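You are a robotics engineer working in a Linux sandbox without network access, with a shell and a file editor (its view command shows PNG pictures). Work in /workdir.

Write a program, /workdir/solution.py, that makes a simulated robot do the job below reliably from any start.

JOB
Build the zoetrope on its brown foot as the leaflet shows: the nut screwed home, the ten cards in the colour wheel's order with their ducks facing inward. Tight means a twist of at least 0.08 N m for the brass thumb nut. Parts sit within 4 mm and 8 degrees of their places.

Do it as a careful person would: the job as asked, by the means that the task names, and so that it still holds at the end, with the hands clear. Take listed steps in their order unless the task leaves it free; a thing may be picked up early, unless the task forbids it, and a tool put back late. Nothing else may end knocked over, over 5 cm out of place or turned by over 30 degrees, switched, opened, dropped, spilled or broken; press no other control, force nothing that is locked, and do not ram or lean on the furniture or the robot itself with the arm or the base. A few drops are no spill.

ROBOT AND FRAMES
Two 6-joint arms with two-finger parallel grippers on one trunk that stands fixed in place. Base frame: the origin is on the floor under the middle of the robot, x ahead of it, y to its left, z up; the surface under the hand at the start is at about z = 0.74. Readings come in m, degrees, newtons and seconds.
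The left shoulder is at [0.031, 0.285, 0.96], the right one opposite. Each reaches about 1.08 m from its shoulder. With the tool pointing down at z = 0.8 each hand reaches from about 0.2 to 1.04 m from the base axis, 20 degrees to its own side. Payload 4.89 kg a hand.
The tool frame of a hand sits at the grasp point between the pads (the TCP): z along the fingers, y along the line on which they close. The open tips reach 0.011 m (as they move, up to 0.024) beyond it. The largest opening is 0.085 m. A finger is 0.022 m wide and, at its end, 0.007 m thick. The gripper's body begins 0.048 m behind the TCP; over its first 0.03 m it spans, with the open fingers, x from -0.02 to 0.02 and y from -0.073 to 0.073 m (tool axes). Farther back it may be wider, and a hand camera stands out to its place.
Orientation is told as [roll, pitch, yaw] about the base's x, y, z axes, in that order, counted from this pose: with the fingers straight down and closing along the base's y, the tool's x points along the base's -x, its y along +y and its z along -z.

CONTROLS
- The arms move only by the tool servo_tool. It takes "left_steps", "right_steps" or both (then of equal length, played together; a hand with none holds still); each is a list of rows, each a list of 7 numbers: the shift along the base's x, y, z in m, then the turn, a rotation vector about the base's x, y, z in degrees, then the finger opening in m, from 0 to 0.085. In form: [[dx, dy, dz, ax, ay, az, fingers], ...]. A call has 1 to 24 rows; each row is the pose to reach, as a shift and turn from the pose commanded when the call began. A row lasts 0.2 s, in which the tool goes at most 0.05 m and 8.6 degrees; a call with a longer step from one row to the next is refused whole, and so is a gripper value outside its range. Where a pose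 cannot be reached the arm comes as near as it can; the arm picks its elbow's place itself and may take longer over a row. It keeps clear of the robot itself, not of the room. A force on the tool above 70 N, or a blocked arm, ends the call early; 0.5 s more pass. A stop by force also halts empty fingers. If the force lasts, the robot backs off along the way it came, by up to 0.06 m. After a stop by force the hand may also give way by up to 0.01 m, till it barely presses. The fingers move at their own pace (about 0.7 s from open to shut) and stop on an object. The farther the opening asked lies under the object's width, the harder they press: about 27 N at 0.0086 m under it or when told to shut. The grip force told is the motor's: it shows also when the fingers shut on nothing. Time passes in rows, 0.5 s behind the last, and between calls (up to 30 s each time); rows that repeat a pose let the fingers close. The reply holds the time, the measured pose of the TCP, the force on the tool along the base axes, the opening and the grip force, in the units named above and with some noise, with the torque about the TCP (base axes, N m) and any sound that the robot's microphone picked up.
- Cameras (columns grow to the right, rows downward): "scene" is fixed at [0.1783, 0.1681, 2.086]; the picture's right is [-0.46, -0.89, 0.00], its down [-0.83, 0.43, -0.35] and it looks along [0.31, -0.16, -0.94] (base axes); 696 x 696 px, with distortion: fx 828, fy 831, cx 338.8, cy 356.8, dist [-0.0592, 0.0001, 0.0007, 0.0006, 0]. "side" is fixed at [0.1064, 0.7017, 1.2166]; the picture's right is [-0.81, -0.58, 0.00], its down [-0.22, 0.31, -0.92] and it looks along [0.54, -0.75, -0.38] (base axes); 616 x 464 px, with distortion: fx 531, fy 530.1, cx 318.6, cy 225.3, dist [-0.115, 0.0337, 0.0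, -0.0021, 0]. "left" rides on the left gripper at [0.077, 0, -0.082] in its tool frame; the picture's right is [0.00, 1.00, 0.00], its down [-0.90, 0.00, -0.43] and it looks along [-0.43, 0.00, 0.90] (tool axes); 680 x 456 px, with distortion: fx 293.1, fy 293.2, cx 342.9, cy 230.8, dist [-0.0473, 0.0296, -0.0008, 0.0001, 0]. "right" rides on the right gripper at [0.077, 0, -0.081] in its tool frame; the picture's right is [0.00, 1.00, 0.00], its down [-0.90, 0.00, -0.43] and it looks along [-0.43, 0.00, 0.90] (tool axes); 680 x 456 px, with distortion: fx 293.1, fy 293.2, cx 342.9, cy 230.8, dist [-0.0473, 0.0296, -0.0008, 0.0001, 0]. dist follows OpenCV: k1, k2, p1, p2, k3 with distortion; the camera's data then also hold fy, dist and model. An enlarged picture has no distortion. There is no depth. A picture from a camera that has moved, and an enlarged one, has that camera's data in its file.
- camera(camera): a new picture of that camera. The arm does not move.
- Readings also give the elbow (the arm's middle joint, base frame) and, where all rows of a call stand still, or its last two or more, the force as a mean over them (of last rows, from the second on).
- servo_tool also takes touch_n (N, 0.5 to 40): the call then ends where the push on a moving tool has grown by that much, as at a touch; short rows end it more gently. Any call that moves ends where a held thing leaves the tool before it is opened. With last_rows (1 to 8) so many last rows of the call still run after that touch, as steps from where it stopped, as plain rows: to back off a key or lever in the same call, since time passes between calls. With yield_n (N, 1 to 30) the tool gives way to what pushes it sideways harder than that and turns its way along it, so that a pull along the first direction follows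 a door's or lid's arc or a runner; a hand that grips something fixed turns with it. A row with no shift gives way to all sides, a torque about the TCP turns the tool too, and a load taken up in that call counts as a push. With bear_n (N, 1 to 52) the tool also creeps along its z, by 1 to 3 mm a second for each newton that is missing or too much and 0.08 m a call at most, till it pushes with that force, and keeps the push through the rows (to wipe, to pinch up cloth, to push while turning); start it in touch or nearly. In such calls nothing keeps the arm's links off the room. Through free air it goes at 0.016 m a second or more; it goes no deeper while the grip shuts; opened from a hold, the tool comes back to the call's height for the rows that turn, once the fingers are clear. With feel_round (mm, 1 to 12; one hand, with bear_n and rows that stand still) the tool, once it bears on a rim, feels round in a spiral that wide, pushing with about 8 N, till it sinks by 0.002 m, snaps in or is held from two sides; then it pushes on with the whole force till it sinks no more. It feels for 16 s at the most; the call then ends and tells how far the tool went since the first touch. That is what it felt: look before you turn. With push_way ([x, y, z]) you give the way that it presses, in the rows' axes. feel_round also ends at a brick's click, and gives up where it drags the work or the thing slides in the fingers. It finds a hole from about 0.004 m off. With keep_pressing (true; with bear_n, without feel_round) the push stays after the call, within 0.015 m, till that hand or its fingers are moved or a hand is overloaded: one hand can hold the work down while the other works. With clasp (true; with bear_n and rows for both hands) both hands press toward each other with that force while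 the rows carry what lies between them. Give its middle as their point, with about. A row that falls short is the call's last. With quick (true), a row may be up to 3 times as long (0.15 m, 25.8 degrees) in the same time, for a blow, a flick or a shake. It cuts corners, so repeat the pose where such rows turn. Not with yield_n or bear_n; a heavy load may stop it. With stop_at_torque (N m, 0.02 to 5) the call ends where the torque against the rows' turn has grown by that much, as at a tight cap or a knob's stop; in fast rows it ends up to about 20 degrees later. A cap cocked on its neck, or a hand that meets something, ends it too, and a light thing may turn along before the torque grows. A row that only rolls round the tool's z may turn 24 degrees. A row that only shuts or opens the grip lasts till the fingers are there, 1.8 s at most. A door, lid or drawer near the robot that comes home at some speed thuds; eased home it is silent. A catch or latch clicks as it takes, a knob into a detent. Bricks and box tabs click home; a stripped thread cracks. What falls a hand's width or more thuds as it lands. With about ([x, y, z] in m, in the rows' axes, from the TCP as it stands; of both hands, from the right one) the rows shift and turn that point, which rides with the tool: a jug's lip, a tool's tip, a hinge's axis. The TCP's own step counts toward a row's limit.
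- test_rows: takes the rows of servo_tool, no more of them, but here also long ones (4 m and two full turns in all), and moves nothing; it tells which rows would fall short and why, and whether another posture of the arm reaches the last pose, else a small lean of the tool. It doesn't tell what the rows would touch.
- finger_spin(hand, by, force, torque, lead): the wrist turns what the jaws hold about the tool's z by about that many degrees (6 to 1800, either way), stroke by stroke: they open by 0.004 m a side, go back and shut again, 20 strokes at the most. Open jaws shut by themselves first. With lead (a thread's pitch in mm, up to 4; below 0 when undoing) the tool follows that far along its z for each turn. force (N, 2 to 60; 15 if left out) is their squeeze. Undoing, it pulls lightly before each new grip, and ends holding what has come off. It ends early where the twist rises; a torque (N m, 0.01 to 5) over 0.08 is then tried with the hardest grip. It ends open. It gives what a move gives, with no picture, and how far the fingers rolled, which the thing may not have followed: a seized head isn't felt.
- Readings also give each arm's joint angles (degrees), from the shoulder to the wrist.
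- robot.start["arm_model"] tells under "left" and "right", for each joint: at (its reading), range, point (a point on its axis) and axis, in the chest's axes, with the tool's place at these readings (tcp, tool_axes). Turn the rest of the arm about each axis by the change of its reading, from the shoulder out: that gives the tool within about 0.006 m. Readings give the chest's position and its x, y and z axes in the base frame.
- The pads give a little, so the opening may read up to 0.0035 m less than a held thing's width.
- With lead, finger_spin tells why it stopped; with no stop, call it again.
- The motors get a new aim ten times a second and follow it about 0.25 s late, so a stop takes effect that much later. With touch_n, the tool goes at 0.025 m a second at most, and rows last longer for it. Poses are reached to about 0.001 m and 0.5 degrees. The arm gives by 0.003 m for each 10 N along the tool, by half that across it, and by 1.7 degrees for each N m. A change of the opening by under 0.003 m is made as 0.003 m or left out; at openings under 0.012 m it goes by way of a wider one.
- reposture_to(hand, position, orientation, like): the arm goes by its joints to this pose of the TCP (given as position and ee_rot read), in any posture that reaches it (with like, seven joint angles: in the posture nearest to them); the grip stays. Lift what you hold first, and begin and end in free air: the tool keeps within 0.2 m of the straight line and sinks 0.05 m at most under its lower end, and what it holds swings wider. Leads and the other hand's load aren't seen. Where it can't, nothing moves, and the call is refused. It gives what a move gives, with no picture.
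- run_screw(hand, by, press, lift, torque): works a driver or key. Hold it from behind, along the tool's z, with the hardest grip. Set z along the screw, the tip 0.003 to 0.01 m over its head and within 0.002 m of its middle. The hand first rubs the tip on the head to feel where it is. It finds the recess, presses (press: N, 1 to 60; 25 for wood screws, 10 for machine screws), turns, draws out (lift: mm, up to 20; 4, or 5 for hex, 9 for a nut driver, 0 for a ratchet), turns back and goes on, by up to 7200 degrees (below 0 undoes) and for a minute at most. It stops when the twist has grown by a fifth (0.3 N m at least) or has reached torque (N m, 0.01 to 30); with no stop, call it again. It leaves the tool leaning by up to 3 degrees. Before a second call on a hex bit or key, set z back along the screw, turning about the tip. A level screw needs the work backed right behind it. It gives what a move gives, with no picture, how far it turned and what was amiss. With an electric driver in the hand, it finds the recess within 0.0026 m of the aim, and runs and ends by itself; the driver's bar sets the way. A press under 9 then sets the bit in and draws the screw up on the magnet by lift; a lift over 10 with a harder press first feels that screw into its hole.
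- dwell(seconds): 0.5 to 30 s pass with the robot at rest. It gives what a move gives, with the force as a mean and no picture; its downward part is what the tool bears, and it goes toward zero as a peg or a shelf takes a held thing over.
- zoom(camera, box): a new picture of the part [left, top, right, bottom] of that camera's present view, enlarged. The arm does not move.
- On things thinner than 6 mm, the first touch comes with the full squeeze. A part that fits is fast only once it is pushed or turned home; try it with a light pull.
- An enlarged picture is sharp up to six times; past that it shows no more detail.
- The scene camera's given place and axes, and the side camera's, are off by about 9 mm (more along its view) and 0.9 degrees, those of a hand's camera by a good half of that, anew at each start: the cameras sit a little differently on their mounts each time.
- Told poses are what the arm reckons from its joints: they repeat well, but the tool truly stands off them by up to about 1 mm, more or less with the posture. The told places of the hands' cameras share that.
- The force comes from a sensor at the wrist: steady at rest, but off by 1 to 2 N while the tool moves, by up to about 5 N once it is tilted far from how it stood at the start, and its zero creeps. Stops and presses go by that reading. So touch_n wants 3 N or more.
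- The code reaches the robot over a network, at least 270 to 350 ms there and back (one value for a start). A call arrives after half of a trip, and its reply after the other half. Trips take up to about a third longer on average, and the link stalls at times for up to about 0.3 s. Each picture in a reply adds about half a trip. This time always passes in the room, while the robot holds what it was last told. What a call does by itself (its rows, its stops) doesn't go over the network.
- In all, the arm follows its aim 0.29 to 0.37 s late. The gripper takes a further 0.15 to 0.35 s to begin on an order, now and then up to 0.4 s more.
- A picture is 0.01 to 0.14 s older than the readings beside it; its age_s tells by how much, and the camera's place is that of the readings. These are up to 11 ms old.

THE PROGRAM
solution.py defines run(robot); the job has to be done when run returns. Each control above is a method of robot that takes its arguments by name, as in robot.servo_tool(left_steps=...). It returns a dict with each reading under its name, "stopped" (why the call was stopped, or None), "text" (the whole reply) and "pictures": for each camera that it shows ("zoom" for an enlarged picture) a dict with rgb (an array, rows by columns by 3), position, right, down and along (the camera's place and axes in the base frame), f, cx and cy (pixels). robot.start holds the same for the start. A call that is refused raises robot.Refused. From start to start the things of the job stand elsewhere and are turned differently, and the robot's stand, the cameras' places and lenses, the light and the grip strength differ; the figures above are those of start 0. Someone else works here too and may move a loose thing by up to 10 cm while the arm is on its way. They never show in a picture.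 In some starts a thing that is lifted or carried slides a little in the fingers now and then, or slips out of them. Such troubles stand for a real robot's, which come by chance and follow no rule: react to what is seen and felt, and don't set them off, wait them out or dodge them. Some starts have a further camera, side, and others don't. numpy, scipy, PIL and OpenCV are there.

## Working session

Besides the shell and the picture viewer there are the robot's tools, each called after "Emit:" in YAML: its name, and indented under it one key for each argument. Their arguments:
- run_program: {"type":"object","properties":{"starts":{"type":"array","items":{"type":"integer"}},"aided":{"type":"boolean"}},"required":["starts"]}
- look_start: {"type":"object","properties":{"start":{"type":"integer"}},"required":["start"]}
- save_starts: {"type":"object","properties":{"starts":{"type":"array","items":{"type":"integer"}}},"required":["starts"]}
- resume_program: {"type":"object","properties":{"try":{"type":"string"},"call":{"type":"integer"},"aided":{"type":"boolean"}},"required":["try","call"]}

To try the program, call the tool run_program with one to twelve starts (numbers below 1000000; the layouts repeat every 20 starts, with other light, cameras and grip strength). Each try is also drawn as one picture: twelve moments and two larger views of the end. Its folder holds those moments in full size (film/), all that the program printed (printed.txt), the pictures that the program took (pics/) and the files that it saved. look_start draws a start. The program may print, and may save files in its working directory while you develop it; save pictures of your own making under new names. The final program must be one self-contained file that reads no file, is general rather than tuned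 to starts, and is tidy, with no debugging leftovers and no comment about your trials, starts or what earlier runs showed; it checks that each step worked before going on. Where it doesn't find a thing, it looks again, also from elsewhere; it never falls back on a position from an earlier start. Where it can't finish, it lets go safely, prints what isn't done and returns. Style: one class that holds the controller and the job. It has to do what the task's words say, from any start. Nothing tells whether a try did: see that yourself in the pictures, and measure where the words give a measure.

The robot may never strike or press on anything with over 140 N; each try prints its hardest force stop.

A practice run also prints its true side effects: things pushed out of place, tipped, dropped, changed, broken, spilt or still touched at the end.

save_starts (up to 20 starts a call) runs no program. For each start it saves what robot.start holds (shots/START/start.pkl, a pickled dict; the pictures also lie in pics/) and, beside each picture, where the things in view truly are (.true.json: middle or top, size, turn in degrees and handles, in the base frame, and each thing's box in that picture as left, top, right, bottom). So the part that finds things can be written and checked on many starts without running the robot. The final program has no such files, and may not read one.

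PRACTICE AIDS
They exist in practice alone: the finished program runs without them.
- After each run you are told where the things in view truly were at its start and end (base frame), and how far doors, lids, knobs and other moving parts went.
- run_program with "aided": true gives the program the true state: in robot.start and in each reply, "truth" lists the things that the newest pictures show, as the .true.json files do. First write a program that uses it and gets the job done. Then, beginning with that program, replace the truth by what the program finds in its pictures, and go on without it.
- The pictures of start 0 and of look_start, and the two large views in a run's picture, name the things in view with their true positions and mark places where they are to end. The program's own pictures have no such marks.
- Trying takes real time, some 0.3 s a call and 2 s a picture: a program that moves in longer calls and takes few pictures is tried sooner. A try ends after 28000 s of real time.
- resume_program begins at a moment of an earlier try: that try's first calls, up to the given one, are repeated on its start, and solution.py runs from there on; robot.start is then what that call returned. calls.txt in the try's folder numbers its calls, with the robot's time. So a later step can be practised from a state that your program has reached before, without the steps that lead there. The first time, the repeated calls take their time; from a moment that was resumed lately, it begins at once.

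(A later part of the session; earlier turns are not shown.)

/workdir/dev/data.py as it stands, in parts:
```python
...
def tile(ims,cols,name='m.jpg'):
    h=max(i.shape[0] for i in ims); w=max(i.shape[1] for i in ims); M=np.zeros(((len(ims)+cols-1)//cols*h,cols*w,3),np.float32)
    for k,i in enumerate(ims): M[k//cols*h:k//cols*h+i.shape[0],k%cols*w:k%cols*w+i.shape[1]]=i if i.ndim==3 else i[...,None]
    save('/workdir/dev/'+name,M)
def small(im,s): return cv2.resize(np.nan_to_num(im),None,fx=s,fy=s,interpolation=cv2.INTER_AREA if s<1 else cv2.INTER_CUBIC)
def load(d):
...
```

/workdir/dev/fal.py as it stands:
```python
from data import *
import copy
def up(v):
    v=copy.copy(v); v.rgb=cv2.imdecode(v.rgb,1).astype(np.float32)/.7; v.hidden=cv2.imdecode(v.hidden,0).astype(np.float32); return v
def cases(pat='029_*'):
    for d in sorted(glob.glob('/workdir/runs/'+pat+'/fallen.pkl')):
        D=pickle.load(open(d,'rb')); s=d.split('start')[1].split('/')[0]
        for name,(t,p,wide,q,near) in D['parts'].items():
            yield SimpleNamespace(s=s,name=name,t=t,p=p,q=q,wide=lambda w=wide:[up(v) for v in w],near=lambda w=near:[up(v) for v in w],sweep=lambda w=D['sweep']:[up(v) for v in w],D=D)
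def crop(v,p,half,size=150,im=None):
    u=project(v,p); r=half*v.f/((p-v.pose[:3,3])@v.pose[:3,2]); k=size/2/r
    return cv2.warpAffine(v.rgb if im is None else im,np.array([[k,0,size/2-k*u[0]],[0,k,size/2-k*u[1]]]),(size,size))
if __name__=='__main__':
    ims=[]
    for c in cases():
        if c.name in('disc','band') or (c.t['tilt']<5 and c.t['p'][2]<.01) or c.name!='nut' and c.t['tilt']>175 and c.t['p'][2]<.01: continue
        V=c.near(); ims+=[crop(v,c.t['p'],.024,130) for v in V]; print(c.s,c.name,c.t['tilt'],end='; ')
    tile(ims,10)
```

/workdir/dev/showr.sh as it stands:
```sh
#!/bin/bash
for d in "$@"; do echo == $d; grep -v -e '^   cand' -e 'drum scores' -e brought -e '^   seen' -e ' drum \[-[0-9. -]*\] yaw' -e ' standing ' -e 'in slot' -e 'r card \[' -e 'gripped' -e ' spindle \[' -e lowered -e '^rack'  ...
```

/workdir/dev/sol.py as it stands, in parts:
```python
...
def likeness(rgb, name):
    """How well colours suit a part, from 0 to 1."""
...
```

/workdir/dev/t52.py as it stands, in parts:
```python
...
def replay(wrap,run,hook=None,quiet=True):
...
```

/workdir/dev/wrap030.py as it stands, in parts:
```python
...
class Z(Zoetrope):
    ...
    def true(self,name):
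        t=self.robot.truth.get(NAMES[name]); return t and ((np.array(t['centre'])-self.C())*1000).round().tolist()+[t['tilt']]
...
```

Emit:
run_program:
  starts: [2063,2028,2052,2077,2016,2041]
  aided: true

```text
start 2063: the program ran to its end; ended at 481 s after 247 calls; force stops 0; side effects: none; picture: runs/030_start2063/film.png
truly, at the start (base frame, m): bearing bead middle [0.911, 0.109, 0.763], turned -45.0 degrees; drum disc middle [0.71, 0.18, 0.776], turned -90.0 degrees; picture card middle [0.83, -0.19, 0.796], turned -90.0 degrees; picture card middle [0.68, -0.31, 0.796], turned -90.0 degrees; picture card middle [0.83, -0.31, 0.796], turned -90.0 degrees; picture card middle [0.68, -0.19, 0.796], turned -90.0 degrees; picture card middle [0.755, -0.28, 0.796], turned -90.0 degrees; picture card middle [0.755, -0.16, 0.796], turned -90.0 degrees; picture card middle [0.83, -0.25, 0.796], turned -90.0 degrees; picture card middle [0.68, -0.25, 0.796], turned -90.0 degrees; picture card middle [0.755, -0.22, 0.796], turned -90.0 degrees; picture card middle [0.755, -0.34, 0.796], turned -90.0 degrees; drum band middle [0.958, 0.313, 0.766], turned -32.0 degrees; thick washer middle [0.881, -0.217, 0.76], turned 27.0 degrees; brass thumb nut middle [0.841, 0.06, 0.763], turned 72.0 degrees; zoetrope foot middle [0.72, -0.015, 0.807], turned -90.0 degrees
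truly, at the end (base frame, m): bearing bead middle [0.72, -0.015, 0.789], turned -45.0 degrees; drum disc middle [0.72, -0.015, 0.816], turned -91.0 degrees; picture card middle [0.83, -0.19, 0.796], turned -90.0 degrees; picture card middle [0.68, -0.31, 0.796], turned -90.0 degrees; picture card middle [0.83, -0.31, 0.796], turned -90.0 degrees; picture card middle [0.68, -0.19, 0.796], turned -90.0 degrees; picture card middle [0.755, -0.28, 0.796], turned -90.0 degrees; picture card middle [0.755, -0.16, 0.796], turned -90.0 degrees; picture card middle [0.83, -0.25, 0.796], turned -90.0 degrees; picture card middle [0.68, -0.25, 0.796], turned -90.0 degrees; picture card middle [0.755, -0.22, 0.796], turned -90.0 degrees; picture card middle [0.755, -0.34, 0.796], turned -90.0 degrees; drum band middle [0.958, 0.313, 0.766], turned -32.0 degrees; thick washer middle [0.681, -0.034, 0.804], turned 164.0 degrees; brass thumb nut middle [0.841, 0.06, 0.763], turned 72.0 degrees; orange t-shirt middle [0.794, 0.557, 0.778], its own corners (two of the hem, then the upper outer ends) [[0.75, 0.572, 0.745], [0.805, 0.575, 0.745], [0.893, 0.576, 0.745], [0.749, 0.505, 0.745]], the middle of its top edge [0.824, 0.555, 0.801], 19% lying open
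ok ['disc']

start 2028: the program ran to its end; ended at 1920 s after 1001 calls; force stops 0; side effects: none; picture: runs/030_start2028/film.png
truly, at the start (base frame, m): bearing bead middle [0.698, 0.154, 0.763], turned -46.0 degrees; drum disc middle [0.504, 0.213, 0.774], turned 117.0 degrees; picture card middle [0.73, -0.14, 0.796], turned -90.0 degrees; picture card middle [0.58, -0.26, 0.796], turned -90.0 degrees; picture card middle [0.73, -0.26, 0.796], turned -90.0 degrees; picture card middle [0.58, -0.14, 0.796], turned -90.0 degrees; picture card middle [0.655, -0.23, 0.796], turned -90.0 degrees; picture card middle [0.655, -0.11, 0.796], turned -90.0 degrees; picture card middle [0.73, -0.2, 0.796], turned -90.0 degrees; picture card middle [0.58, -0.2, 0.796], turned -90.0 degrees; picture card middle [0.655, -0.17, 0.796], turned -90.0 degrees; picture card middle [0.655, -0.29, 0.796], turned -90.0 degrees; drum band middle [0.76, 0.335, 0.768], turned -90.0 degrees; thick washer middle [0.817, -0.033, 0.76], turned 36.0 degrees; brass thumb nut middle [0.71, 0.226, 0.763], turned 162.0 degrees; zoetrope foot middle [0.62, 0.035, 0.807], turned -90.0 degrees
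truly, at the end (base frame, m): bearing bead middle [0.62, 0.035, 0.789], turned 144.0 degrees; drum disc middle [0.62, 0.036, 0.816], turned 74.0 degrees; picture card middle [0.583, -0.019, 0.836], turned 147.0 degrees; picture card middle [0.558, 0.013, 0.836], turned 110.0 degrees; picture card middle [0.556, 0.054, 0.836], turned 74.0 degrees; picture card middle [0.581, 0.086, 0.836], turned 38.0 degrees; picture card middle [0.618, 0.1, 0.836], turned 2.0 degrees; picture card middle [0.657, 0.091, 0.836], turned -33.0 degrees; picture card middle [0.682, 0.058, 0.836], turned -70.0 degrees; picture card middle [0.684, 0.018, 0.836], turned -106.0 degrees; picture card middle [0.661, -0.016, 0.836], turned -142.0 degrees; picture card middle [0.623, -0.03, 0.836], turned -178.0 degrees; drum band middle [0.621, 0.038, 0.823], turned -14.0 degrees; thick washer middle [0.62, 0.035, 0.84], turned 32.0 degrees; brass thumb nut middle [0.62, 0.035, 0.852], turned -172.0 degrees; orange t-shirt middle [0.694, 0.607, 0.778], its own corners (two of the hem, then the upper outer ends) [[0.65, 0.622, 0.745], [0.705, 0.625, 0.745], [0.793, 0.626, 0.745], [0.649, 0.555, 0.745]], the middle of its top edge [0.724, 0.605, 0.801], 19% lying open
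ok ['white']

start 2052: the program ran to its end; ended at 1672 s after 873 calls; force stops 0; side effects: none; picture: runs/030_start2052/film.png
truly, at the start (base frame, m): bearing bead middle [0.842, -0.056, 0.763], turned 94.0 degrees; drum disc middle [0.556, 0.232, 0.776], turned 73.0 degrees; picture card middle [0.73, -0.14, 0.796], turned -90.0 degrees; picture card middle [0.58, -0.26, 0.796], turned -90.0 degrees; picture card middle [0.73, -0.26, 0.796], turned -90.0 degrees; picture card middle [0.58, -0.14, 0.796], turned -90.0 degrees; picture card middle [0.655, -0.23, 0.796], turned -90.0 degrees; picture card middle [0.655, -0.11, 0.796], turned -90.0 degrees; picture card middle [0.73, -0.2, 0.796], turned -90.0 degrees; picture card middle [0.58, -0.2, 0.796], turned -90.0 degrees; picture card middle [0.655, -0.17, 0.796], turned -90.0 degrees; picture card middle [0.655, -0.29, 0.796], turned -90.0 degrees; drum band middle [0.76, 0.335, 0.768], turned -90.0 degrees; thick washer middle [0.731, -0.035, 0.76], turned 173.0 degrees; brass thumb nut middle [0.721, 0.164, 0.763], turned 37.0 degrees; zoetrope foot middle [0.62, 0.035, 0.807], turned -90.0 degrees
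truly, at the end (base frame, m): bearing bead middle [0.62, 0.034, 0.789], turned -132.0 degrees; drum disc middle [0.62, 0.034, 0.816], turned 0.0 degrees; picture card middle [0.581, -0.02, 0.836], turned 144.0 degrees; picture card middle [0.558, 0.014, 0.836], turned 108.0 degrees; picture card middle [0.557, 0.054, 0.836], turned 72.0 degrees; picture card middle [0.581, 0.087, 0.836], turned 36.0 degrees; picture card middle [0.62, 0.1, 0.836], turned 1.0 degrees; picture card middle [0.659, 0.088, 0.836], turned -36.0 degrees; picture card middle [0.683, 0.055, 0.836], turned -72.0 degrees; picture card middle [0.683, 0.014, 0.836], turned -108.0 degrees; picture card middle [0.659, -0.019, 0.836], turned -144.0 degrees; picture card middle [0.62, -0.033, 0.836], turned -180.0 degrees; drum band middle [0.62, 0.035, 0.823], turned -109.0 degrees; thick washer middle [0.62, 0.034, 0.84], turned -102.0 degrees; brass thumb nut middle [0.62, 0.034, 0.852], turned -105.0 degrees; orange t-shirt middle [0.694, 0.607, 0.778], its own corners (two of the hem, then the upper outer ends) [[0.65, 0.622, 0.745], [0.705, 0.625, 0.745], [0.793, 0.626, 0.745], [0.649, 0.555, 0.745]], the middle of its top edge [0.724, 0.605, 0.801], 19% lying open
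ok ['white']

start 2077: the program ran to its end; ended at 1395 s after 694 calls; force stops 0; side effects: none; picture: runs/030_start2077/film.png
truly, at the start (base frame, m): bearing bead middle [0.755, -0.01, 0.763], turned -90.0 degrees; drum disc middle [0.66, 0.18, 0.776], turned -90.0 degrees; picture card middle [0.78, -0.19, 0.796], turned -90.0 degrees; picture card middle [0.63, -0.31, 0.796], turned -90.0 degrees; picture card middle [0.78, -0.31, 0.796], turned -90.0 degrees; picture card middle [0.63, -0.19, 0.796], turned -90.0 degrees; picture card middle [0.705, -0.28, 0.796], turned -90.0 degrees; picture card middle [0.705, -0.16, 0.796], turned -90.0 degrees; picture card middle [0.78, -0.25, 0.796], turned -90.0 degrees; picture card middle [0.63, -0.25, 0.796], turned -90.0 degrees; picture card middle [0.705, -0.22, 0.796], turned -90.0 degrees; picture card middle [0.705, -0.34, 0.796], turned -90.0 degrees; drum band middle [0.81, 0.285, 0.768], turned -90.0 degrees; thick washer middle [0.862, -0.102, 0.76], turned 136.0 degrees; brass thumb nut middle [0.882, -0.161, 0.763], turned -160.0 degrees; zoetrope foot middle [0.67, -0.015, 0.807], turned -90.0 degrees
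truly, at the end (base frame, m): bearing bead middle [0.671, -0.015, 0.789], turned -173.0 degrees; drum disc middle [0.671, -0.015, 0.816], turned -147.0 degrees; picture card middle [0.631, -0.065, 0.836], turned 141.0 degrees; picture card middle [0.607, -0.033, 0.836], turned 105.0 degrees; picture card middle [0.609, 0.008, 0.836], turned 69.0 degrees; picture card middle [0.634, 0.04, 0.836], turned 33.0 degrees; picture card middle [0.674, 0.051, 0.836], turned -3.0 degrees; picture card middle [0.712, 0.036, 0.836], turned -39.0 degrees; picture card middle [0.733, 0.002, 0.836], turned -75.0 degrees; picture card middle [0.733, -0.039, 0.836], turned -111.0 degrees; picture card middle [0.707, -0.07, 0.836], turned -147.0 degrees; picture card middle [0.668, -0.079, 0.836], turned 177.0 degrees; drum band middle [0.671, -0.017, 0.823], turned -38.0 degrees; thick washer middle [0.67, -0.015, 0.84], turned 70.0 degrees; brass thumb nut middle [0.67, -0.015, 0.852], turned 178.0 degrees; orange t-shirt middle [0.744, 0.557, 0.778], its own corners (two of the hem, then the upper outer ends) [[0.7, 0.572, 0.745], [0.755, 0.575, 0.745], [0.843, 0.576, 0.745], [0.699, 0.506, 0.745]], the middle of its top edge [0.773, 0.555, 0.801], 19% lying open
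ok ['white']

start 2016: the program ran to its end; ended at 1143 s after 571 calls; force stops 0; side effects: none; picture: runs/030_start2016/film.png
truly, at the start (base frame, m): bearing bead middle [0.837, -0.064, 0.763], turned 9.0 degrees; drum disc middle [0.51, 0.131, 0.775], turned -62.0 degrees; picture card middle [0.73, -0.24, 0.796], turned -90.0 degrees; picture card middle [0.58, -0.36, 0.796], turned -90.0 degrees; picture card middle [0.73, -0.36, 0.796], turned -90.0 degrees; picture card middle [0.58, -0.24, 0.796], turned -90.0 degrees; picture card middle [0.655, -0.33, 0.796], turned -90.0 degrees; picture card middle [0.655, -0.21, 0.796], turned -90.0 degrees; picture card middle [0.73, -0.3, 0.796], turned -90.0 degrees; picture card middle [0.58, -0.3, 0.796], turned -90.0 degrees; picture card middle [0.655, -0.27, 0.796], turned -90.0 degrees; picture card middle [0.655, -0.39, 0.796], turned -90.0 degrees; drum band middle [0.787, 0.268, 0.768], turned 51.0 degrees; thick washer middle [0.744, -0.141, 0.76], turned 110.0 degrees; brass thumb nut middle [0.822, 0.058, 0.763], turned 46.0 degrees; zoetrope foot middle [0.62, -0.065, 0.807], turned -90.0 degrees
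truly, at the end (base frame, m): bearing bead middle [0.62, -0.065, 0.789], turned -2.0 degrees; drum disc middle [0.62, -0.065, 0.816], turned -73.0 degrees; picture card middle [0.73, -0.24, 0.796], turned -90.0 degrees; picture card middle [0.58, -0.36, 0.796], turned -90.0 degrees; picture card middle [0.73, -0.36, 0.796], turned -90.0 degrees; picture card middle [0.58, -0.24, 0.796], turned -90.0 degrees; picture card middle [0.655, -0.33, 0.796], turned -90.0 degrees; picture card middle [0.655, -0.21, 0.796], turned -90.0 degrees; picture card middle [0.73, -0.3, 0.796], turned -90.0 degrees; picture card middle [0.58, -0.3, 0.796], turned -90.0 degrees; picture card middle [0.655, -0.27, 0.796], turned -90.0 degrees; picture card middle [0.655, -0.39, 0.796], turned -90.0 degrees; drum band middle [0.787, 0.268, 0.768], turned 51.0 degrees; thick washer middle [0.62, -0.065, 0.84], turned 173.0 degrees; brass thumb nut middle [0.655, -0.035, 0.812], turned -105.0 degrees; orange t-shirt middle [0.694, 0.507, 0.778], its own corners (two of the hem, then the upper outer ends) [[0.65, 0.522, 0.745], [0.705, 0.525, 0.745], [0.793, 0.526, 0.745], [0.649, 0.455, 0.745]], the middle of its top edge [0.724, 0.505, 0.801], 19% lying open
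ok ['washer']

start 2041: the program ran to its end; ended at 1648 s after 864 calls; force stops 0; side effects: none; picture: runs/030_start2041/film.png
truly, at the start (base frame, m): bearing bead middle [0.838, 0.204, 0.763], turned 125.0 degrees; drum disc middle [0.565, 0.216, 0.776], turned -74.0 degrees; picture card middle [0.73, -0.14, 0.796], turned -90.0 degrees; picture card middle [0.58, -0.26, 0.796], turned -90.0 degrees; picture card middle [0.73, -0.26, 0.796], turned -90.0 degrees; picture card middle [0.58, -0.14, 0.796], turned -90.0 degrees; picture card middle [0.655, -0.23, 0.796], turned -90.0 degrees; picture card middle [0.655, -0.11, 0.796], turned -90.0 degrees; picture card middle [0.73, -0.2, 0.796], turned -90.0 degrees; picture card middle [0.58, -0.2, 0.796], turned -90.0 degrees; picture card middle [0.655, -0.17, 0.796], turned -90.0 degrees; picture card middle [0.655, -0.29, 0.796], turned -90.0 degrees; drum band middle [0.817, 0.346, 0.768], turned 2.0 degrees; thick washer middle [0.81, 0.063, 0.76], turned 99.0 degrees; brass thumb nut middle [0.831, 0.142, 0.763], turned -67.0 degrees; zoetrope board middle [0.68, 0.035, 0.756], turned -90.0 degrees
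truly, at the end (base frame, m): bearing bead middle [0.621, 0.036, 0.789], turned 123.0 degrees; drum disc middle [0.621, 0.036, 0.816], turned -148.0 degrees; picture card middle [0.579, -0.014, 0.836], turned 140.0 degrees; picture card middle [0.557, 0.02, 0.836], turned 104.0 degrees; picture card middle [0.56, 0.061, 0.836], turned 68.0 degrees; picture card middle [0.588, 0.091, 0.837], turned 32.0 degrees; picture card middle [0.626, 0.102, 0.836], turned -4.0 degrees; picture card middle [0.663, 0.086, 0.836], turned -41.0 degrees; picture card middle [0.683, 0.051, 0.836], turned -76.0 degrees; picture card middle [0.682, 0.011, 0.836], turned -112.0 degrees; picture card middle [0.656, -0.02, 0.836], turned -149.0 degrees; picture card middle [0.616, -0.03, 0.836], turned 176.0 degrees; drum band middle [0.619, 0.034, 0.823], turned -21.0 degrees; thick washer middle [0.621, 0.036, 0.84], turned 48.0 degrees; brass thumb nut middle [0.621, 0.036, 0.852], turned 136.0 degrees; orange t-shirt middle [0.694, 0.607, 0.778], its own corners (two of the hem, then the upper outer ends) [[0.65, 0.622, 0.745], [0.705, 0.625, 0.745], [0.793, 0.626, 0.745], [0.649, 0.556, 0.745]], the middle of its top edge [0.723, 0.605, 0.801], 19% lying open
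ok ['white']
```

```bash
cd /workdir/dev; ./showr.sh 030_start2063 | sed -n '/MOUNTED disc/,$p' | head -40; ./showr.sh 030_start2016 | sed -n '/MOUNTED washer/,$p' | head -60
```

```text
MOUNTED disc [-60.0, 0.0, 60.0, 0]
159 r measure washer [ 101. -202. -0.1] tilt 0.0 share 0.96 [0.96]  TRUE washer [101.0, -202.0, 4.0, 0]
plan washer 96 ('right', ([-0., 0., -0.]), 'cost -0.59 clear 19.5 spare 79')
163 r measure washer [ 101.1 -202. -0.2] tilt 0.0 share 0.98 [0.98]  TRUE washer [101.0, -202.0, 4.0, 0]
177 r STOP INJECTED drop
182 r on spindle washer [-60. -0. 82.7] tilt 0.0 share 0.40
189 l measure washer [ 77.4 -200.2 0. ] tilt 0.0 share 0.19 [0. 0.19 0.15]  TRUE washer [-46.0, -93.0, 4.0, 180]
217 r search washer [-46.4 -92.3 4.1] tilt 1.5 share 0.55
240 r search washer [-46.4 -92.4 4.1] tilt 0.1 share 0.57  TRUE washer [-46.0, -93.0, 4.0, 180]
plan washer 648 ('right', ([-75., 0., 15.]), 'cost 3.87 clear 2.7 spare 192')
256 r lift [15. 0. 22.]
plan washer 792 ('right', ([-45., -0., 15.]), 'cost 0.78 clear 31.1 spare 82')
269 r laid down [-120. 180. 0.]
280 l measure washer [-118.8 180.6 -0.2] tilt 0.0 share 0.94 [0.94]  TRUE washer [-119.0, 181.0, 4.0, 180]
plan washer 96 ('left', ([-15., 0., -0.]), 'cost -0.53 clear 35.3 spare 274')
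284 l measure washer [-118.7 180.5 -0.3] tilt 0.0 share 0.99 [0.99]  TRUE washer [-119.0, 181.0, 4.0, 180]
298 l STOP INJECTED drop
303 l on spindle washer [-60.2 0.2 82.6] tilt 0.0 share 0.00
311 r measure washer [-99.2 -18.6 44.9] tilt 0.0 share 0.82 [0. 0.82 0.2 ]  TRUE washer [-99.0, -19.0, 48.0, 0]
plan washer 648 ('right', ([20., 0., 0.]), 'cost 9.68 clear 0.0 spare 188')
324 r STOP touch 
327 r measure washer [-99. -18.8 44.9] tilt 0.0 share 0.78 [0.15 0.78 0.12]  TRUE washer [-99.0, -19.0, 48.0, 0]
plan washer 648 ('right', ([35., 0., 0.]), 'cost 9.71 clear 0.0 spare 187')
340 r STOP touch 
344 r measure washer [-99. -18.7 44.9] tilt 0.0 share 0.78 [0.16 0.78 0.11]  TRUE washer [-99.0, -19.0, 48.0, 0]
plan washer 648 ('right', ([5., 0., 0.]), 'cost 9.71 clear 0.0 spare 188')
356 r STOP touch 
360 r measure washer [-98.9 -18.8 44.9] tilt 0.0 share 0.79 [0.18 0.79 0.12]  TRUE washer [-99.0, -19.0, 48.0, 0]
plan washer 648 ('right', ([-10., 0., 0.]), 'cost 9.75 clear 0.0 spare 187')
372 r STOP touch 
375 r measure washer [-98.9 -18.8 44.9] tilt 0.0 share 0.80 [0.15 0.8 0.11]  TRUE washer [-99.0, -19.0, 48.0, 0]
plan washer 648 ('right', ([55., 0., 0.]), 'cost 9.76 clear 0.0 spare 188')
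389 r STOP touch 
393 r measure washer [-99.1 -18.6 44.9] tilt 0.0 share 0.78 [0.14 0.78 0.11]  TRUE washer [-99.0, -19.0, 48.0, 0]
plan washer 648 ('left', ([-25., 0., 0.]), 'cost 9.78 clear 0.0 spare 150')
410 l STOP touch 
418 r measure washer [-99.1 -18.7 44.9] tilt 0.0 share 0.80 [0.11 0.8 0.16]  TRUE washer [-99.0, -19.0, 48.0, 0]
plan washer 648 ('right', ([70., 0., 0.]), 'cost 9.81 clear 0.0 spare 187')
432 r STOP touch 
437 r measure washer [-99.2 -18.5 44.9] tilt 0.0 share 0.79 [0.17 0.79 0.13]  TRUE washer [-99.0, -18.0, 48.0, 0]
MOUNTED washer [-60.0, -0.0, 84.0, 0]
272 l measure nut [142. 123. -0.] tilt 0.0 share 0.84 [0.84]  TRUE nut [142.0, 123.0, 7.0, 0]
plan nut 96 ('left', ([-15., -0., 0.]), 'cost -0.36 clear 30.6 spare 81')
277 l measure nut [141.9 123.1 -0.1] tilt 0.0 share 0.92 [0.92]  TRUE nut [142.0, 123.0, 7.0, 0]
290 l measure nut [133.6 189.2 0.1] tilt 0.0 share 0.93 [0.14 0.93]  TRUE nut [134.0, 189.0, 7.0, 0]
plan nut 96 ('left', ([-15., 0., -0.]), 'cost -0.56 clear 19.6 spare 115')
295 l measure nut [133.6 189.2 0.1] tilt 0.0 share 0.99 [0.99]  TRUE nut [134.0, 189.0, 7.0, 0]
310 l STOP INJECTED drop
315 l on spindle nut [-59.9 0.3 79.8] tilt 0.0 share 0.00
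319 l measure nut [-26.1 34.3 45. ] tilt 0.0 share 0.30 [0.05 0.27 0.3 ]  TRUE nut [-27.0, 33.0, 57.0, 144]
349 r search nut [-19.7 37.4 46.8] tilt 37.5 share 0.33
375 r search nut [-27.7 33. 57.3] tilt 144.8 share 0.70  TRUE nut [-27.0, 33.0, 57.0, 144]
plan nut 54 ('left', ([45., 0., 46.]), 'cost 15.73 clear 0.0 spare 122')
393 l STOP touch 
399 l measure nut [-26.4 34.2 45. ] tilt 0.0 share 0.29 [0.09 0.29 0.18]  TRUE nut [-27.0, 33.0, 57.0, 145]
429 r search nut [-27.5 32.9 57.3] tilt 144.7 share 0.51
454 r search nut [-27.7 32.9 57.4] tilt 145.0 share 0.71  TRUE nut [-27.0, 33.0, 57.0, 145]
plan nut 54 ('left', ([-125., 0., -46.]), 'cost 15.98 clear 0.0 spare 158')
474 l STOP touch 
482 l measure nut [-25.5 33.2 45. ] tilt 0.0 share 0.37 [0.11 0.15 0.37]  TRUE nut [-27.0, 33.0, 57.0, 145]
512 r search nut [-26.8 32.1 57.2] tilt 143.9 share 0.56
538 r search nut [-27. 32.2 57.4] tilt 145.2 share 0.73  TRUE nut [-27.0, 33.0, 57.0, 145]
plan nut 72 ('left', ([-140., 0., -38.]), 'cost 16.67 clear 0.0 spare 118')
559 l STOP touch 
566 l measure nut [-24.3 34. 59. ] tilt 180.0 share 0.29 [0.1 0.29 0.19]  TRUE nut [-27.0, 33.0, 56.0, 145]
597 r search nut [-27. 32.1 57.2] tilt 145.2 share 0.53
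622 r search nut [-27.1 32.2 57.3] tilt 145.6 share 0.69  TRUE nut [-27.0, 33.0, 56.0, 145]
plan nut 72 ('left', ([45., 0., 30.]), 'cost 17.16 clear 0.0 spare 144')
640 l STOP touch 
645 l measure nut [-25.6 33.1 45. ] tilt 0.0 share 0.36 [0.11 0.36 0.2 ]  TRUE nut [-27.0, 33.0, 56.0, 145]
676 r search nut [-27.1 32. 57.2] tilt 144.9 share 0.54
702 r search nut [-27.2 32.2 57.3] tilt 145.5 share 0.71  TRUE nut [-27.0, 33.0, 56.0, 145]
plan nut 72 ('left', ([-125., 0., -30.]), 'cost 17.30 clear 0.0 spare 168')
722 l STOP touch 
729 l measure nut [-25.2 32.5 45. ] tilt 0.0 share 0.37 [0.14 0.37 0.23]  TRUE nut [-26.0, 32.0, 56.0, 145]
759 r search nut [-26.5 31.4 57.1] tilt 144.8 share 0.57
786 r search nut [-26.6 31.5 57.2] tilt 145.9 share 0.70  TRUE nut [-26.0, 32.0, 56.0, 145]
plan nut 72 ('left', ([45., 0., 46.]), 'cost 17.83 clear 0.0 spare 120')
804 l STOP touch 
809 l measure nut [-25.2 32.3 45. ] tilt 0.0 share 0.35 [0.08 0.35 0.14]  TRUE nut [-26.0, 32.0, 56.0, 146]
840 r search nut [-26.6 31.3 56.9] tilt 145.1 share 0.56
866 r search nut [-26.7 31.4 57.2] tilt 146.9 share 0.69  TRUE nut [-26.0, 32.0, 56.0, 146]
plan nut 72 ('left', ([-125., 0., -46.]), 'cost 18.24 clear 0.0 spare 157')
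886 l STOP touch 
894 l measure nut [-24.1 30.8 59. ] tilt 180.0 share 0.32 [0.1 0.32 0.16]  TRUE nut [-26.0, 31.0, 56.0, 148]
924 r search nut [-26.1 30.2 56.8] tilt 147.7 share 0.57
950 r search nut [-26.2 30.3 57. ] tilt 148.6 share 0.68  TRUE nut [-26.0, 31.0, 56.0, 148]
plan nut 72 ('left', ([40., 0., 15.]), 'cost 18.73 clear 0.0 spare 153')
969 l STOP touch 
973 l measure nut [-25. 31. 45.] tilt 0.0 share 0.29 [0.1 0.2 0.29]  TRUE nut [-26.0, 31.0, 56.0, 148]
1004 r search nut [-26. 30.1 56.8] tilt 148.0 share 0.58
1030 r search nut [-26.2 30.2 56.9] tilt 148.7 share 0.71  TRUE nut [-26.0, 31.0, 56.0, 148]
plan nut 72 ('left', ([-125., 0., -15.]), 'cost 18.85 clear 0.0 spare 171')
1050 l STOP touch 
1056 l measure nut [-23.5 30.2 59. ] tilt 180.0 share 0.29 [0.12 0.29 0.23]  TRUE nut [-25.0, 30.0, 56.0, 148]
1086 r search nut [-25.7 29.5 56.7] tilt 146.7 share 0.54
1113 r search nut [-25.8 29.7 57. ] tilt 148.9 share 0.70  TRUE nut [-25.0, 30.0, 56.0, 148]
plan nut 72 ('left', ([-140., 0., -38.]), 'cost 18.98 clear 0.0 spare 116')
1135 l STOP touch 
Stopped: the nut could not be mounted
```

```bash
cd /workdir/dev; for s in 2028 2052 2077 2041; do ./showr.sh 030_start$s | grep -v -e 'INJECTED' -e 'measure.*share 0.[6-9]' -e 'on spindle' -e '^plan.*clear [1-9][0-9]\.' -e tight -e MOUNTED -e 'band held' -e '^$' | sed 's/ \[[0-9. ]*\]  TRUE [a-z]*/ T/; s/  TRUE [a-z]*/ T/; s/\.0,/,/g' | cut -c1-110; done
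```

```text
== 030_start2028
plan nut 96 ('left', ([-105., -0., -8.]), 'cost 3.77 clear 3.3 spare 255')
439 l STOP the torque grew by the amount asked 
864 r band on drum [-57.9 7.4 50.9] tilt 2.6 share 0.08
892 r search band [ 55.5 113.1 12.9] tilt 0.2 share 0.50
924 r search band [ 55.8 112.9 12.3] tilt 0.2 share 0.70 T [56, 113, 12, 180]
959 r band on drum [-58. 7.6 51.6] tilt 2.4 share 0.08
987 r search band [ 54.9 118. 12.3] tilt 0.3 share 0.57
1019 r search band [ 54.6 117.8 12.3] tilt 0.2 share 0.70 T [54, 118, 12, 180]
1055 r band on drum [-55.6 -3.3 88.1] tilt 22.0 share 0.08
1083 r search band [22.5 -4.2 6.1] tilt 85.1 share 0.04
1108 r search band [22.9 10.3 -0.4] tilt 62.9 share 0.03 T [6, 69, 70, 122]
1119 l measure band [-50.6 -2.7 8. ] tilt 7.1 share 0.13 T [6, 69, 70, 122]
1146 r search band [22.6 -5. 5.8] tilt 84.0 share 0.03
1170 r search band [22.6 14.7 -6.7] tilt 63.4 share 0.04 T [6, 69, 70, 122]
1208 r measure band [-33.3 69.4 3.2] tilt 2.3 share 0.05 T [6, 69, 70, 122]
1215 l measure band [5.8 5. 1.7] tilt 6.7 share 0.17 T [6, 69, 70, 122]
1217 l measure band [ 2.1 30.2 2.3] tilt 7.3 share 0.24 T [6, 69, 70, 122]
1220 l measure band [144.8 112.9 3.4] tilt 5.8 share 0.07 T [6, 69, 70, 122]
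1250 r search band [16.9 22.1 -8.5] tilt 63.6 share 0.04
1274 r search band [ 91.4 -45.6 89.5] tilt 59.5 share 0.06 T [6, 69, 70, 122]
1306 r search band [ 5.6 68.6 69.8] tilt 57.9 share 0.62
1337 r search band [-7.9 51.9 23. ] tilt 48.1 share 0.05 T [6, 69, 70, 122]
1369 r search band [ 5.5 68.7 69.9] tilt 57.8 share 0.63
1400 r search band [-8.2 50.9 23.5] tilt 47.5 share 0.04 T [6, 69, 70, 122]
1424 r search band [ 35.6 43. -31.6] tilt 94.1 share 0.06
1448 r search band [-8.6 61.3 37.6] tilt 48.5 share 0.06 T [6, 69, 70, 122]
1487 r measure band [-32.9 66.7 3.3] tilt 3.3 share 0.05 T [6, 69, 70, 122]
1494 l measure band [5.2 8.4 2.2] tilt 7.0 share 0.16 T [6, 69, 70, 122]
1496 l measure band [ 1.9 30.8 3.8] tilt 7.7 share 0.25 T [6, 69, 70, 122]
1499 l measure band [132.4 42.4 3.6] tilt 10.5 share 0.05 T [6, 69, 70, 122]
1502 l measure band [ 93.7 122.3 0.4] tilt 3.9 share 0.07 T [6, 69, 70, 122]
1505 l measure band [151.6 72.6 0.3] tilt 8.1 share 0.09 T [6, 69, 70, 122]
1507 l measure band [-90.8 53.3 50.9] tilt 5.6 share 0.07 T [6, 69, 70, 122]
1514 r measure band [ 93.9 123.9 -0.3] tilt 2.8 share 0.05 T [6, 69, 70, 122]
1521 l measure band [144.5 112.7 3.3] tilt 6.3 share 0.07 T [6, 69, 70, 122]
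1549 r search band [ 5.6 68.7 69.8] tilt 58.0 share 0.39
1574 r search band [ 34.8 20.6 -22.3] tilt 66.8 share 0.04 T [6, 69, 70, 122]
1605 r search band [ 5.7 68.6 69.8] tilt 57.8 share 0.61
1636 r search band [ 34.4 20.9 -20.6] tilt 68.0 share 0.05 T [6, 69, 70, 122]
1668 r search band [ 5.5 68.6 69.7] tilt 57.9 share 0.60
1699 r search band [ 35.8 20.1 -17.9] tilt 112.5 share 0.04 T [6, 69, 70, 122]
1723 r search band [ 34.5 151.9 35.7] tilt 105.0 share 0.04
1754 r search band [-32.8 71.6 -7.9] tilt 47.5 share 0.05 T [6, 69, 70, 122]
1785 r search band [ 5.7 68.6 70. ] tilt 58.1 share 0.39
1808 r search band [ 34.2 20.9 -21.7] tilt 67.5 share 0.05 T [6, 69, 70, 122]
1832 r search band [42.3 40.5 15.7] tilt 83.7 share 0.06
1855 r search band [ 5.5 68.6 69.7] tilt 58.0 share 0.44 T [6, 69, 70, 122]
1907 r band on drum [-58.8 3.3 56.1] tilt 0.2 share 0.29
The zoetrope is built.
real 1738 calls 993
== 030_start2052
157 r measure bead [ 58.1 -181.1 16. ] tilt 0.0 share 0.27 T [176, -49, -9, 0]
184 r search bead [-149.2 151. -13.3] tilt 41.9 share 0.33
215 r search bead [-137.4 151.5 -2.3] tilt 77.5 share 0.11 T [176, -49, -9, 0]
plan bead 96 ('right', ([-0., 0., -0.]), 'cost 2.95 clear 3.1 spare 31')
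382 r measure washer [ 18.6 -41. -0. ] tilt 0.0 share 0.27 T [-10, -33, 59, 0]
409 r search washer [ -9.6 -32.7 58.6] tilt 0.5 share 0.65
433 r search washer [ -9.6 -32.7 59. ] tilt 0.2 share 0.77 T [-10, -33, 59, 0]
plan washer 96 ('right', ([15., 0., 0.]), 'cost 2.60 clear 3.4 spare 175')
537 r measure nut [ 6.6 67.6 14. ] tilt 180.0 share 0.32 T [-21, 51, 61, 1]
564 r search nut [-21.4 51.6 59.5] tilt 1.2 share 0.56
590 r search nut [-21.2 51.5 59.9] tilt 1.4 share 0.73 T [-21, 51, 61, 1]
plan nut 96 ('left', ([-30., -1., 0.]), 'cost 1.67 clear 6.1 spare 231')
651 r search nut [-39.4 17.4 52.1] tilt 176.6 share 0.48
676 r search nut [-39.4 17.5 52. ] tilt 179.7 share 0.68 T [-39, 17, 51, 180]
plan nut 648 ('left', ([40., 0., 46.]), 'cost 11.72 clear 5.2 spare 143')
698 l lift [11. 10. 22.]
plan nut 792 ('left', ([ 0., -0., -45.]), 'cost 17.99 clear 9.6 spare 529')
710 l STOP touch 
710 l laid down [-120. 180. 0.]
718 l measure nut [-110.1 185.1 0. ] tilt 0.0 share 0.24 T [-117, 185, 13, 90]
743 r search nut [-118.4 184.7 12.5] tilt 91.2 share 0.62
767 r search nut [-118.3 184.9 13.1] tilt 89.9 share 0.61 T [-117, 185, 13, 90]
786 l lift [ 0. 0. 22.]
797 l STOP touch 
797 l laid down [-120. 180. 0.]
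830 l STOP touch 
976 l STOP the torque grew by the amount asked 
1340 r STOP the held thing left the tool 
1342 r ANOMALY white
 way round: front 3.57 up 2.41
1415 r lift [ 0. 0. 22.]
1473 l STOP the held thing left the tool 
1490 r band on drum [-62. 3.1 82. ] tilt 20.6 share 0.07
1515 r search band [ 80.3 300.7 12.5] tilt 0.2 share 0.71
1538 r search band [ 80.4 300.6 12.4] tilt 0.2 share 0.76 T [80, 300, 12, 0]
1574 r band on drum [-61.3 5.7 54.5] tilt 4.1 share 0.07
1599 r search band [ 55.3 253.9 12.4] tilt 0.3 share 0.75
1622 r search band [ 55.4 253.7 12.3] tilt 0.2 share 0.79 T [55, 253, 12, 0]
1660 r band on drum [-60.2 0.2 56.2] tilt 0.2 share 0.30
The zoetrope is built.
real 1611 calls 864
== 030_start2077
plan bead 96 ('right', ([165., -0., 0.]), 'cost 2.78 clear 4.2 spare 118')
114 r measure bead [25. 5.2 0.2] tilt 0.0 share 1.00 T [25, 5, 7, 0]
145 l measure bead [-105.5 136.8 -0. ] tilt 0.0 share 0.13 T [45, 8, 10, 90]
175 r search bead [44.9 8.1 10.4] tilt 91.1 share 0.61
200 r search bead [44.8 8.1 10.2] tilt 90.1 share 0.81 T [45, 8, 10, 90]
217 r lift [ 0. 0. 22.]
231 r laid down [ 60. -40. 0.]
241 r measure bead [ 66.8 -47.2 0. ] tilt 0.0 share 1.00 T [67, -47, 7, 180]
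plan washer 96 ('right', ([15., -0., -0.]), 'cost 0.41 clear 9.1 spare 119')
562 r STOP the torque grew by the amount asked 
642 r STOP the held thing left the tool 
643 r ANOMALY orange
 way round: front -2.44 up 7.83
719 r lift [ 0. 0. 22.]
1091 r band on drum [-56.4 11. 95.1] tilt 32.8 share 0.44
1120 r search band [-54.2 17.1 105. ] tilt 32.8 share 0.41
1144 r search band [-54.1 17. 105.3] tilt 32.8 share 0.44 T [-54, 16, 105, 33]
1186 r band on drum [-57.4 -0.3 86.8] tilt 24.1 share 0.40
1215 r search band [-52.3 0.4 97.5] tilt 23.7 share 0.43
1240 r search band [-52.5 0.4 97.6] tilt 23.8 share 0.41 T [-53, -1, 98, 24]
1276 r band on drum [-55.8 0.4 88. ] tilt 26.3 share 0.42
1305 r search band [-50.3 1.2 98.6] tilt 26.0 share 0.42
1330 r search band [-50.4 1.3 98.8] tilt 26.2 share 0.42 T [-50, 0, 99, 26]
1382 r band on drum [-58.4 -2.2 56.4] tilt 0.5 share 0.31
The zoetrope is built.
real 1440 calls 685
== 030_start2041
128 r measure bead [43.4 40.6 0.1] tilt 0.0 share 1.00 T [43, 41, 7, 0]
161 l measure disc [-115. 181. -0.6] tilt 0.2 share 0.57 T [-115, 181, 20, 0]
197 r measure disc [-66.5 46.1 26. ] tilt 8.7 share 0.17 T [-78, 70, 67, 41]
225 r search disc [-77.3 66. 62.8] tilt 41.4 share 0.77
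250 r search disc [-77.3 66.2 62.8] tilt 41.5 share 0.77 T [-78, 70, 67, 41]
289 l measure disc [-75.9 32.9 27.8] tilt 14.3 share 0.12 T [-79, 48, 73, 50]
317 r search disc [-77.5 44.2 69.3] tilt 50.2 share 0.78
341 r search disc [-77.4 44.4 69.5] tilt 50.2 share 0.83 T [-79, 48, 73, 50]
380 l STOP touch 
452 l measure nut [-16. 22.5 59. ] tilt 180.0 share 0.28 T [-16, 23, 56, 89]
480 r search nut [-15.2 22.8 56.2] tilt 87.7 share 0.48
505 r search nut [-15.4 22.7 56.3] tilt 88.3 share 0.61 T [-16, 23, 56, 89]
plan nut 36 ('left', ([-165., 0., 38.]), 'cost 10.96 clear 0.0 spare 314')
530 l lift [45. 0. 22.]
532 l STOP touch 
544 l STOP touch 
544 l laid down [-120. 180. 0.]
608 l STOP touch 
754 l STOP the torque grew by the amount asked 
1160 l measure band [137.1 311.2 1. ] tilt 1.9 share 0.57 T [137, 311, 12, 0]
1186 r band on drum [-61. -6.1 118. ] tilt 2.2 share 0.07
1211 r search band [126.5 303. 13.1] tilt 0.3 share 0.61
1235 r search band [126.5 302.8 12.7] tilt 0.1 share 0.59 T [126, 303, 12, 0]
1272 r band on drum [-56.7 7.4 51.9] tilt 1.7 share 0.08
1300 r search band [-16. 75.5 70.2] tilt 60.1 share 0.40
1325 r search band [-16.1 75.5 70.5] tilt 60.3 share 0.43 T [-16, 76, 71, 61]
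1364 r band on drum [-55.9 1.1 84.5] tilt 25.0 share 0.09
1391 r search band [-43.2 43.1 83.4] tilt 65.4 share 0.30
1415 r search band [-43. -0.1 37.5] tilt 52.1 share 0.05 T [-43, 44, 84, 66]
1426 l measure band [149.9 -38.9 -0.2] tilt 6.6 share 0.10 T [-43, 44, 84, 66]
1453 r search band [-43. 43.2 83.6] tilt 65.4 share 0.33
1477 r search band [-43.5 -1.9 38.3] tilt 54.5 share 0.06 T [-43, 44, 84, 66]
1514 l measure band [148.1 -39.6 1.8] tilt 6.7 share 0.09 T [-43, 44, 84, 66]
1520 r measure band [-70.3 169.2 0.2] tilt 5.2 share 0.05 T [-43, 44, 84, 66]
1523 r measure band [-28.3 -5.1 48.9] tilt 6.5 share 0.11 T [-43, 44, 84, 66]
1530 l measure band [-47.2 21.5 157.4] tilt 4.5 share 0.07 T [-43, 44, 84, 66]
1558 r search band [-43.1 43.4 83.6] tilt 65.2 share 0.32
1582 r search band [-43.1 43.2 83.7] tilt 65.4 share 0.32 T [-43, 44, 84, 66]
plan band 10 ('left', ([-53., -39., -28.]), 'cost 4.09 clear 5.5 spare 280')
1635 r band on drum [-61.2 -1.2 56.4] tilt 0.7 share 0.31
The zoetrope is built.
real 1522 calls 854
```

```bash
cd /workdir/dev; export OMP_NUM_THREADS=1 OPENBLAS_NUM_THREADS=1; cat > grab.py <<'E'
import sys,pickle,copy,cv2,numpy as np
from t52 import replay
from multiprocessing import Pool
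def pk(v):
    v=copy.copy(v); v.rgb=cv2.imencode('.png',np.clip(v.rgb*.7,0,255).round().astype(np.uint8))[1]; v.hidden=cv2.imencode('.png',v.hidden.astype(np.uint8))[1]; return v
def job(run):
    K=[]; cv2.setNumThreads(1)
    def hook(z,G):
        old,sp=z.circle_round,z.search_part
        def s(name,*a): z.cur=name; r=sp(name,*a); z.cur=None; return r
        def f(point,half,*a):
            V=old(point,half,*a)
            if getattr(z,'cur',None): K.append((z.cur,point,half,[pk(v) for v in V],z.true(z.cur),dict(z.standing),z.axis,list(z.done),dict(z.board),z.mount,dict(z.rack)))
            return V
        z.circle_round=f; z.search_part=s
    replay(sys.argv[1],run,hook); pickle.dump(K,open(f'/workdir/runs/{run}/searches.pkl','wb')); return run,len(K)
for r in Pool(2).imap(job,sys.argv[2:]): print(r)
E
time python3 grab.py wrap030 030_start2028 030_start2041 030_start2077 030_start2052 2>&1 | tail
```

```text
('030_start2028', 28)
('030_start2041', 16)
('030_start2077', 8)
('030_start2052', 14)
real	3m23.317s
user	5m37.088s
sys	0m6.905s
```

```bash
cd /workdir/dev; export OMP_NUM_THREADS=1 OPENBLAS_NUM_THREADS=1; cat > bands.py <<'E'
from fal import *
def bands():
    out=[]
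    for d in sorted(glob.glob('/workdir/runs/03*/searches.pkl')):
        for name,point,half,V,t,*rest in pickle.load(open(d,'rb')):
            if name=='band' and t and np.linalg.norm(np.array(t[:2])/1e3-point[:2])<.13: out.append(SimpleNamespace(s=d.split('start')[1][:4],p=point,half=half,V=lambda w=V:[up(v) for v in w],t=np.array(t[:3])/1e3,tilt=t[3]))
    for c in cases():
        if c.name=='band': out+=[SimpleNamespace(s=c.s,p=p,half=0,V=V,t=c.t['p'],tilt=c.t['tilt']) for V,p in ((c.wide,c.p),(c.near,c.q))]
    return out
if __name__=='__main__':
    B=[b for b in bands() if 50<b.tilt<130]; ims=[]
    for b in (B[0],B[-1]):
        V=b.V(); ims+=[small(v.rgb,.3) for v in V]+[small(likeness(v.rgb,'band')*255,.3) for v in V]
    tile(ims,5)
E
python3 bands.py
```

```text
(no output)
```

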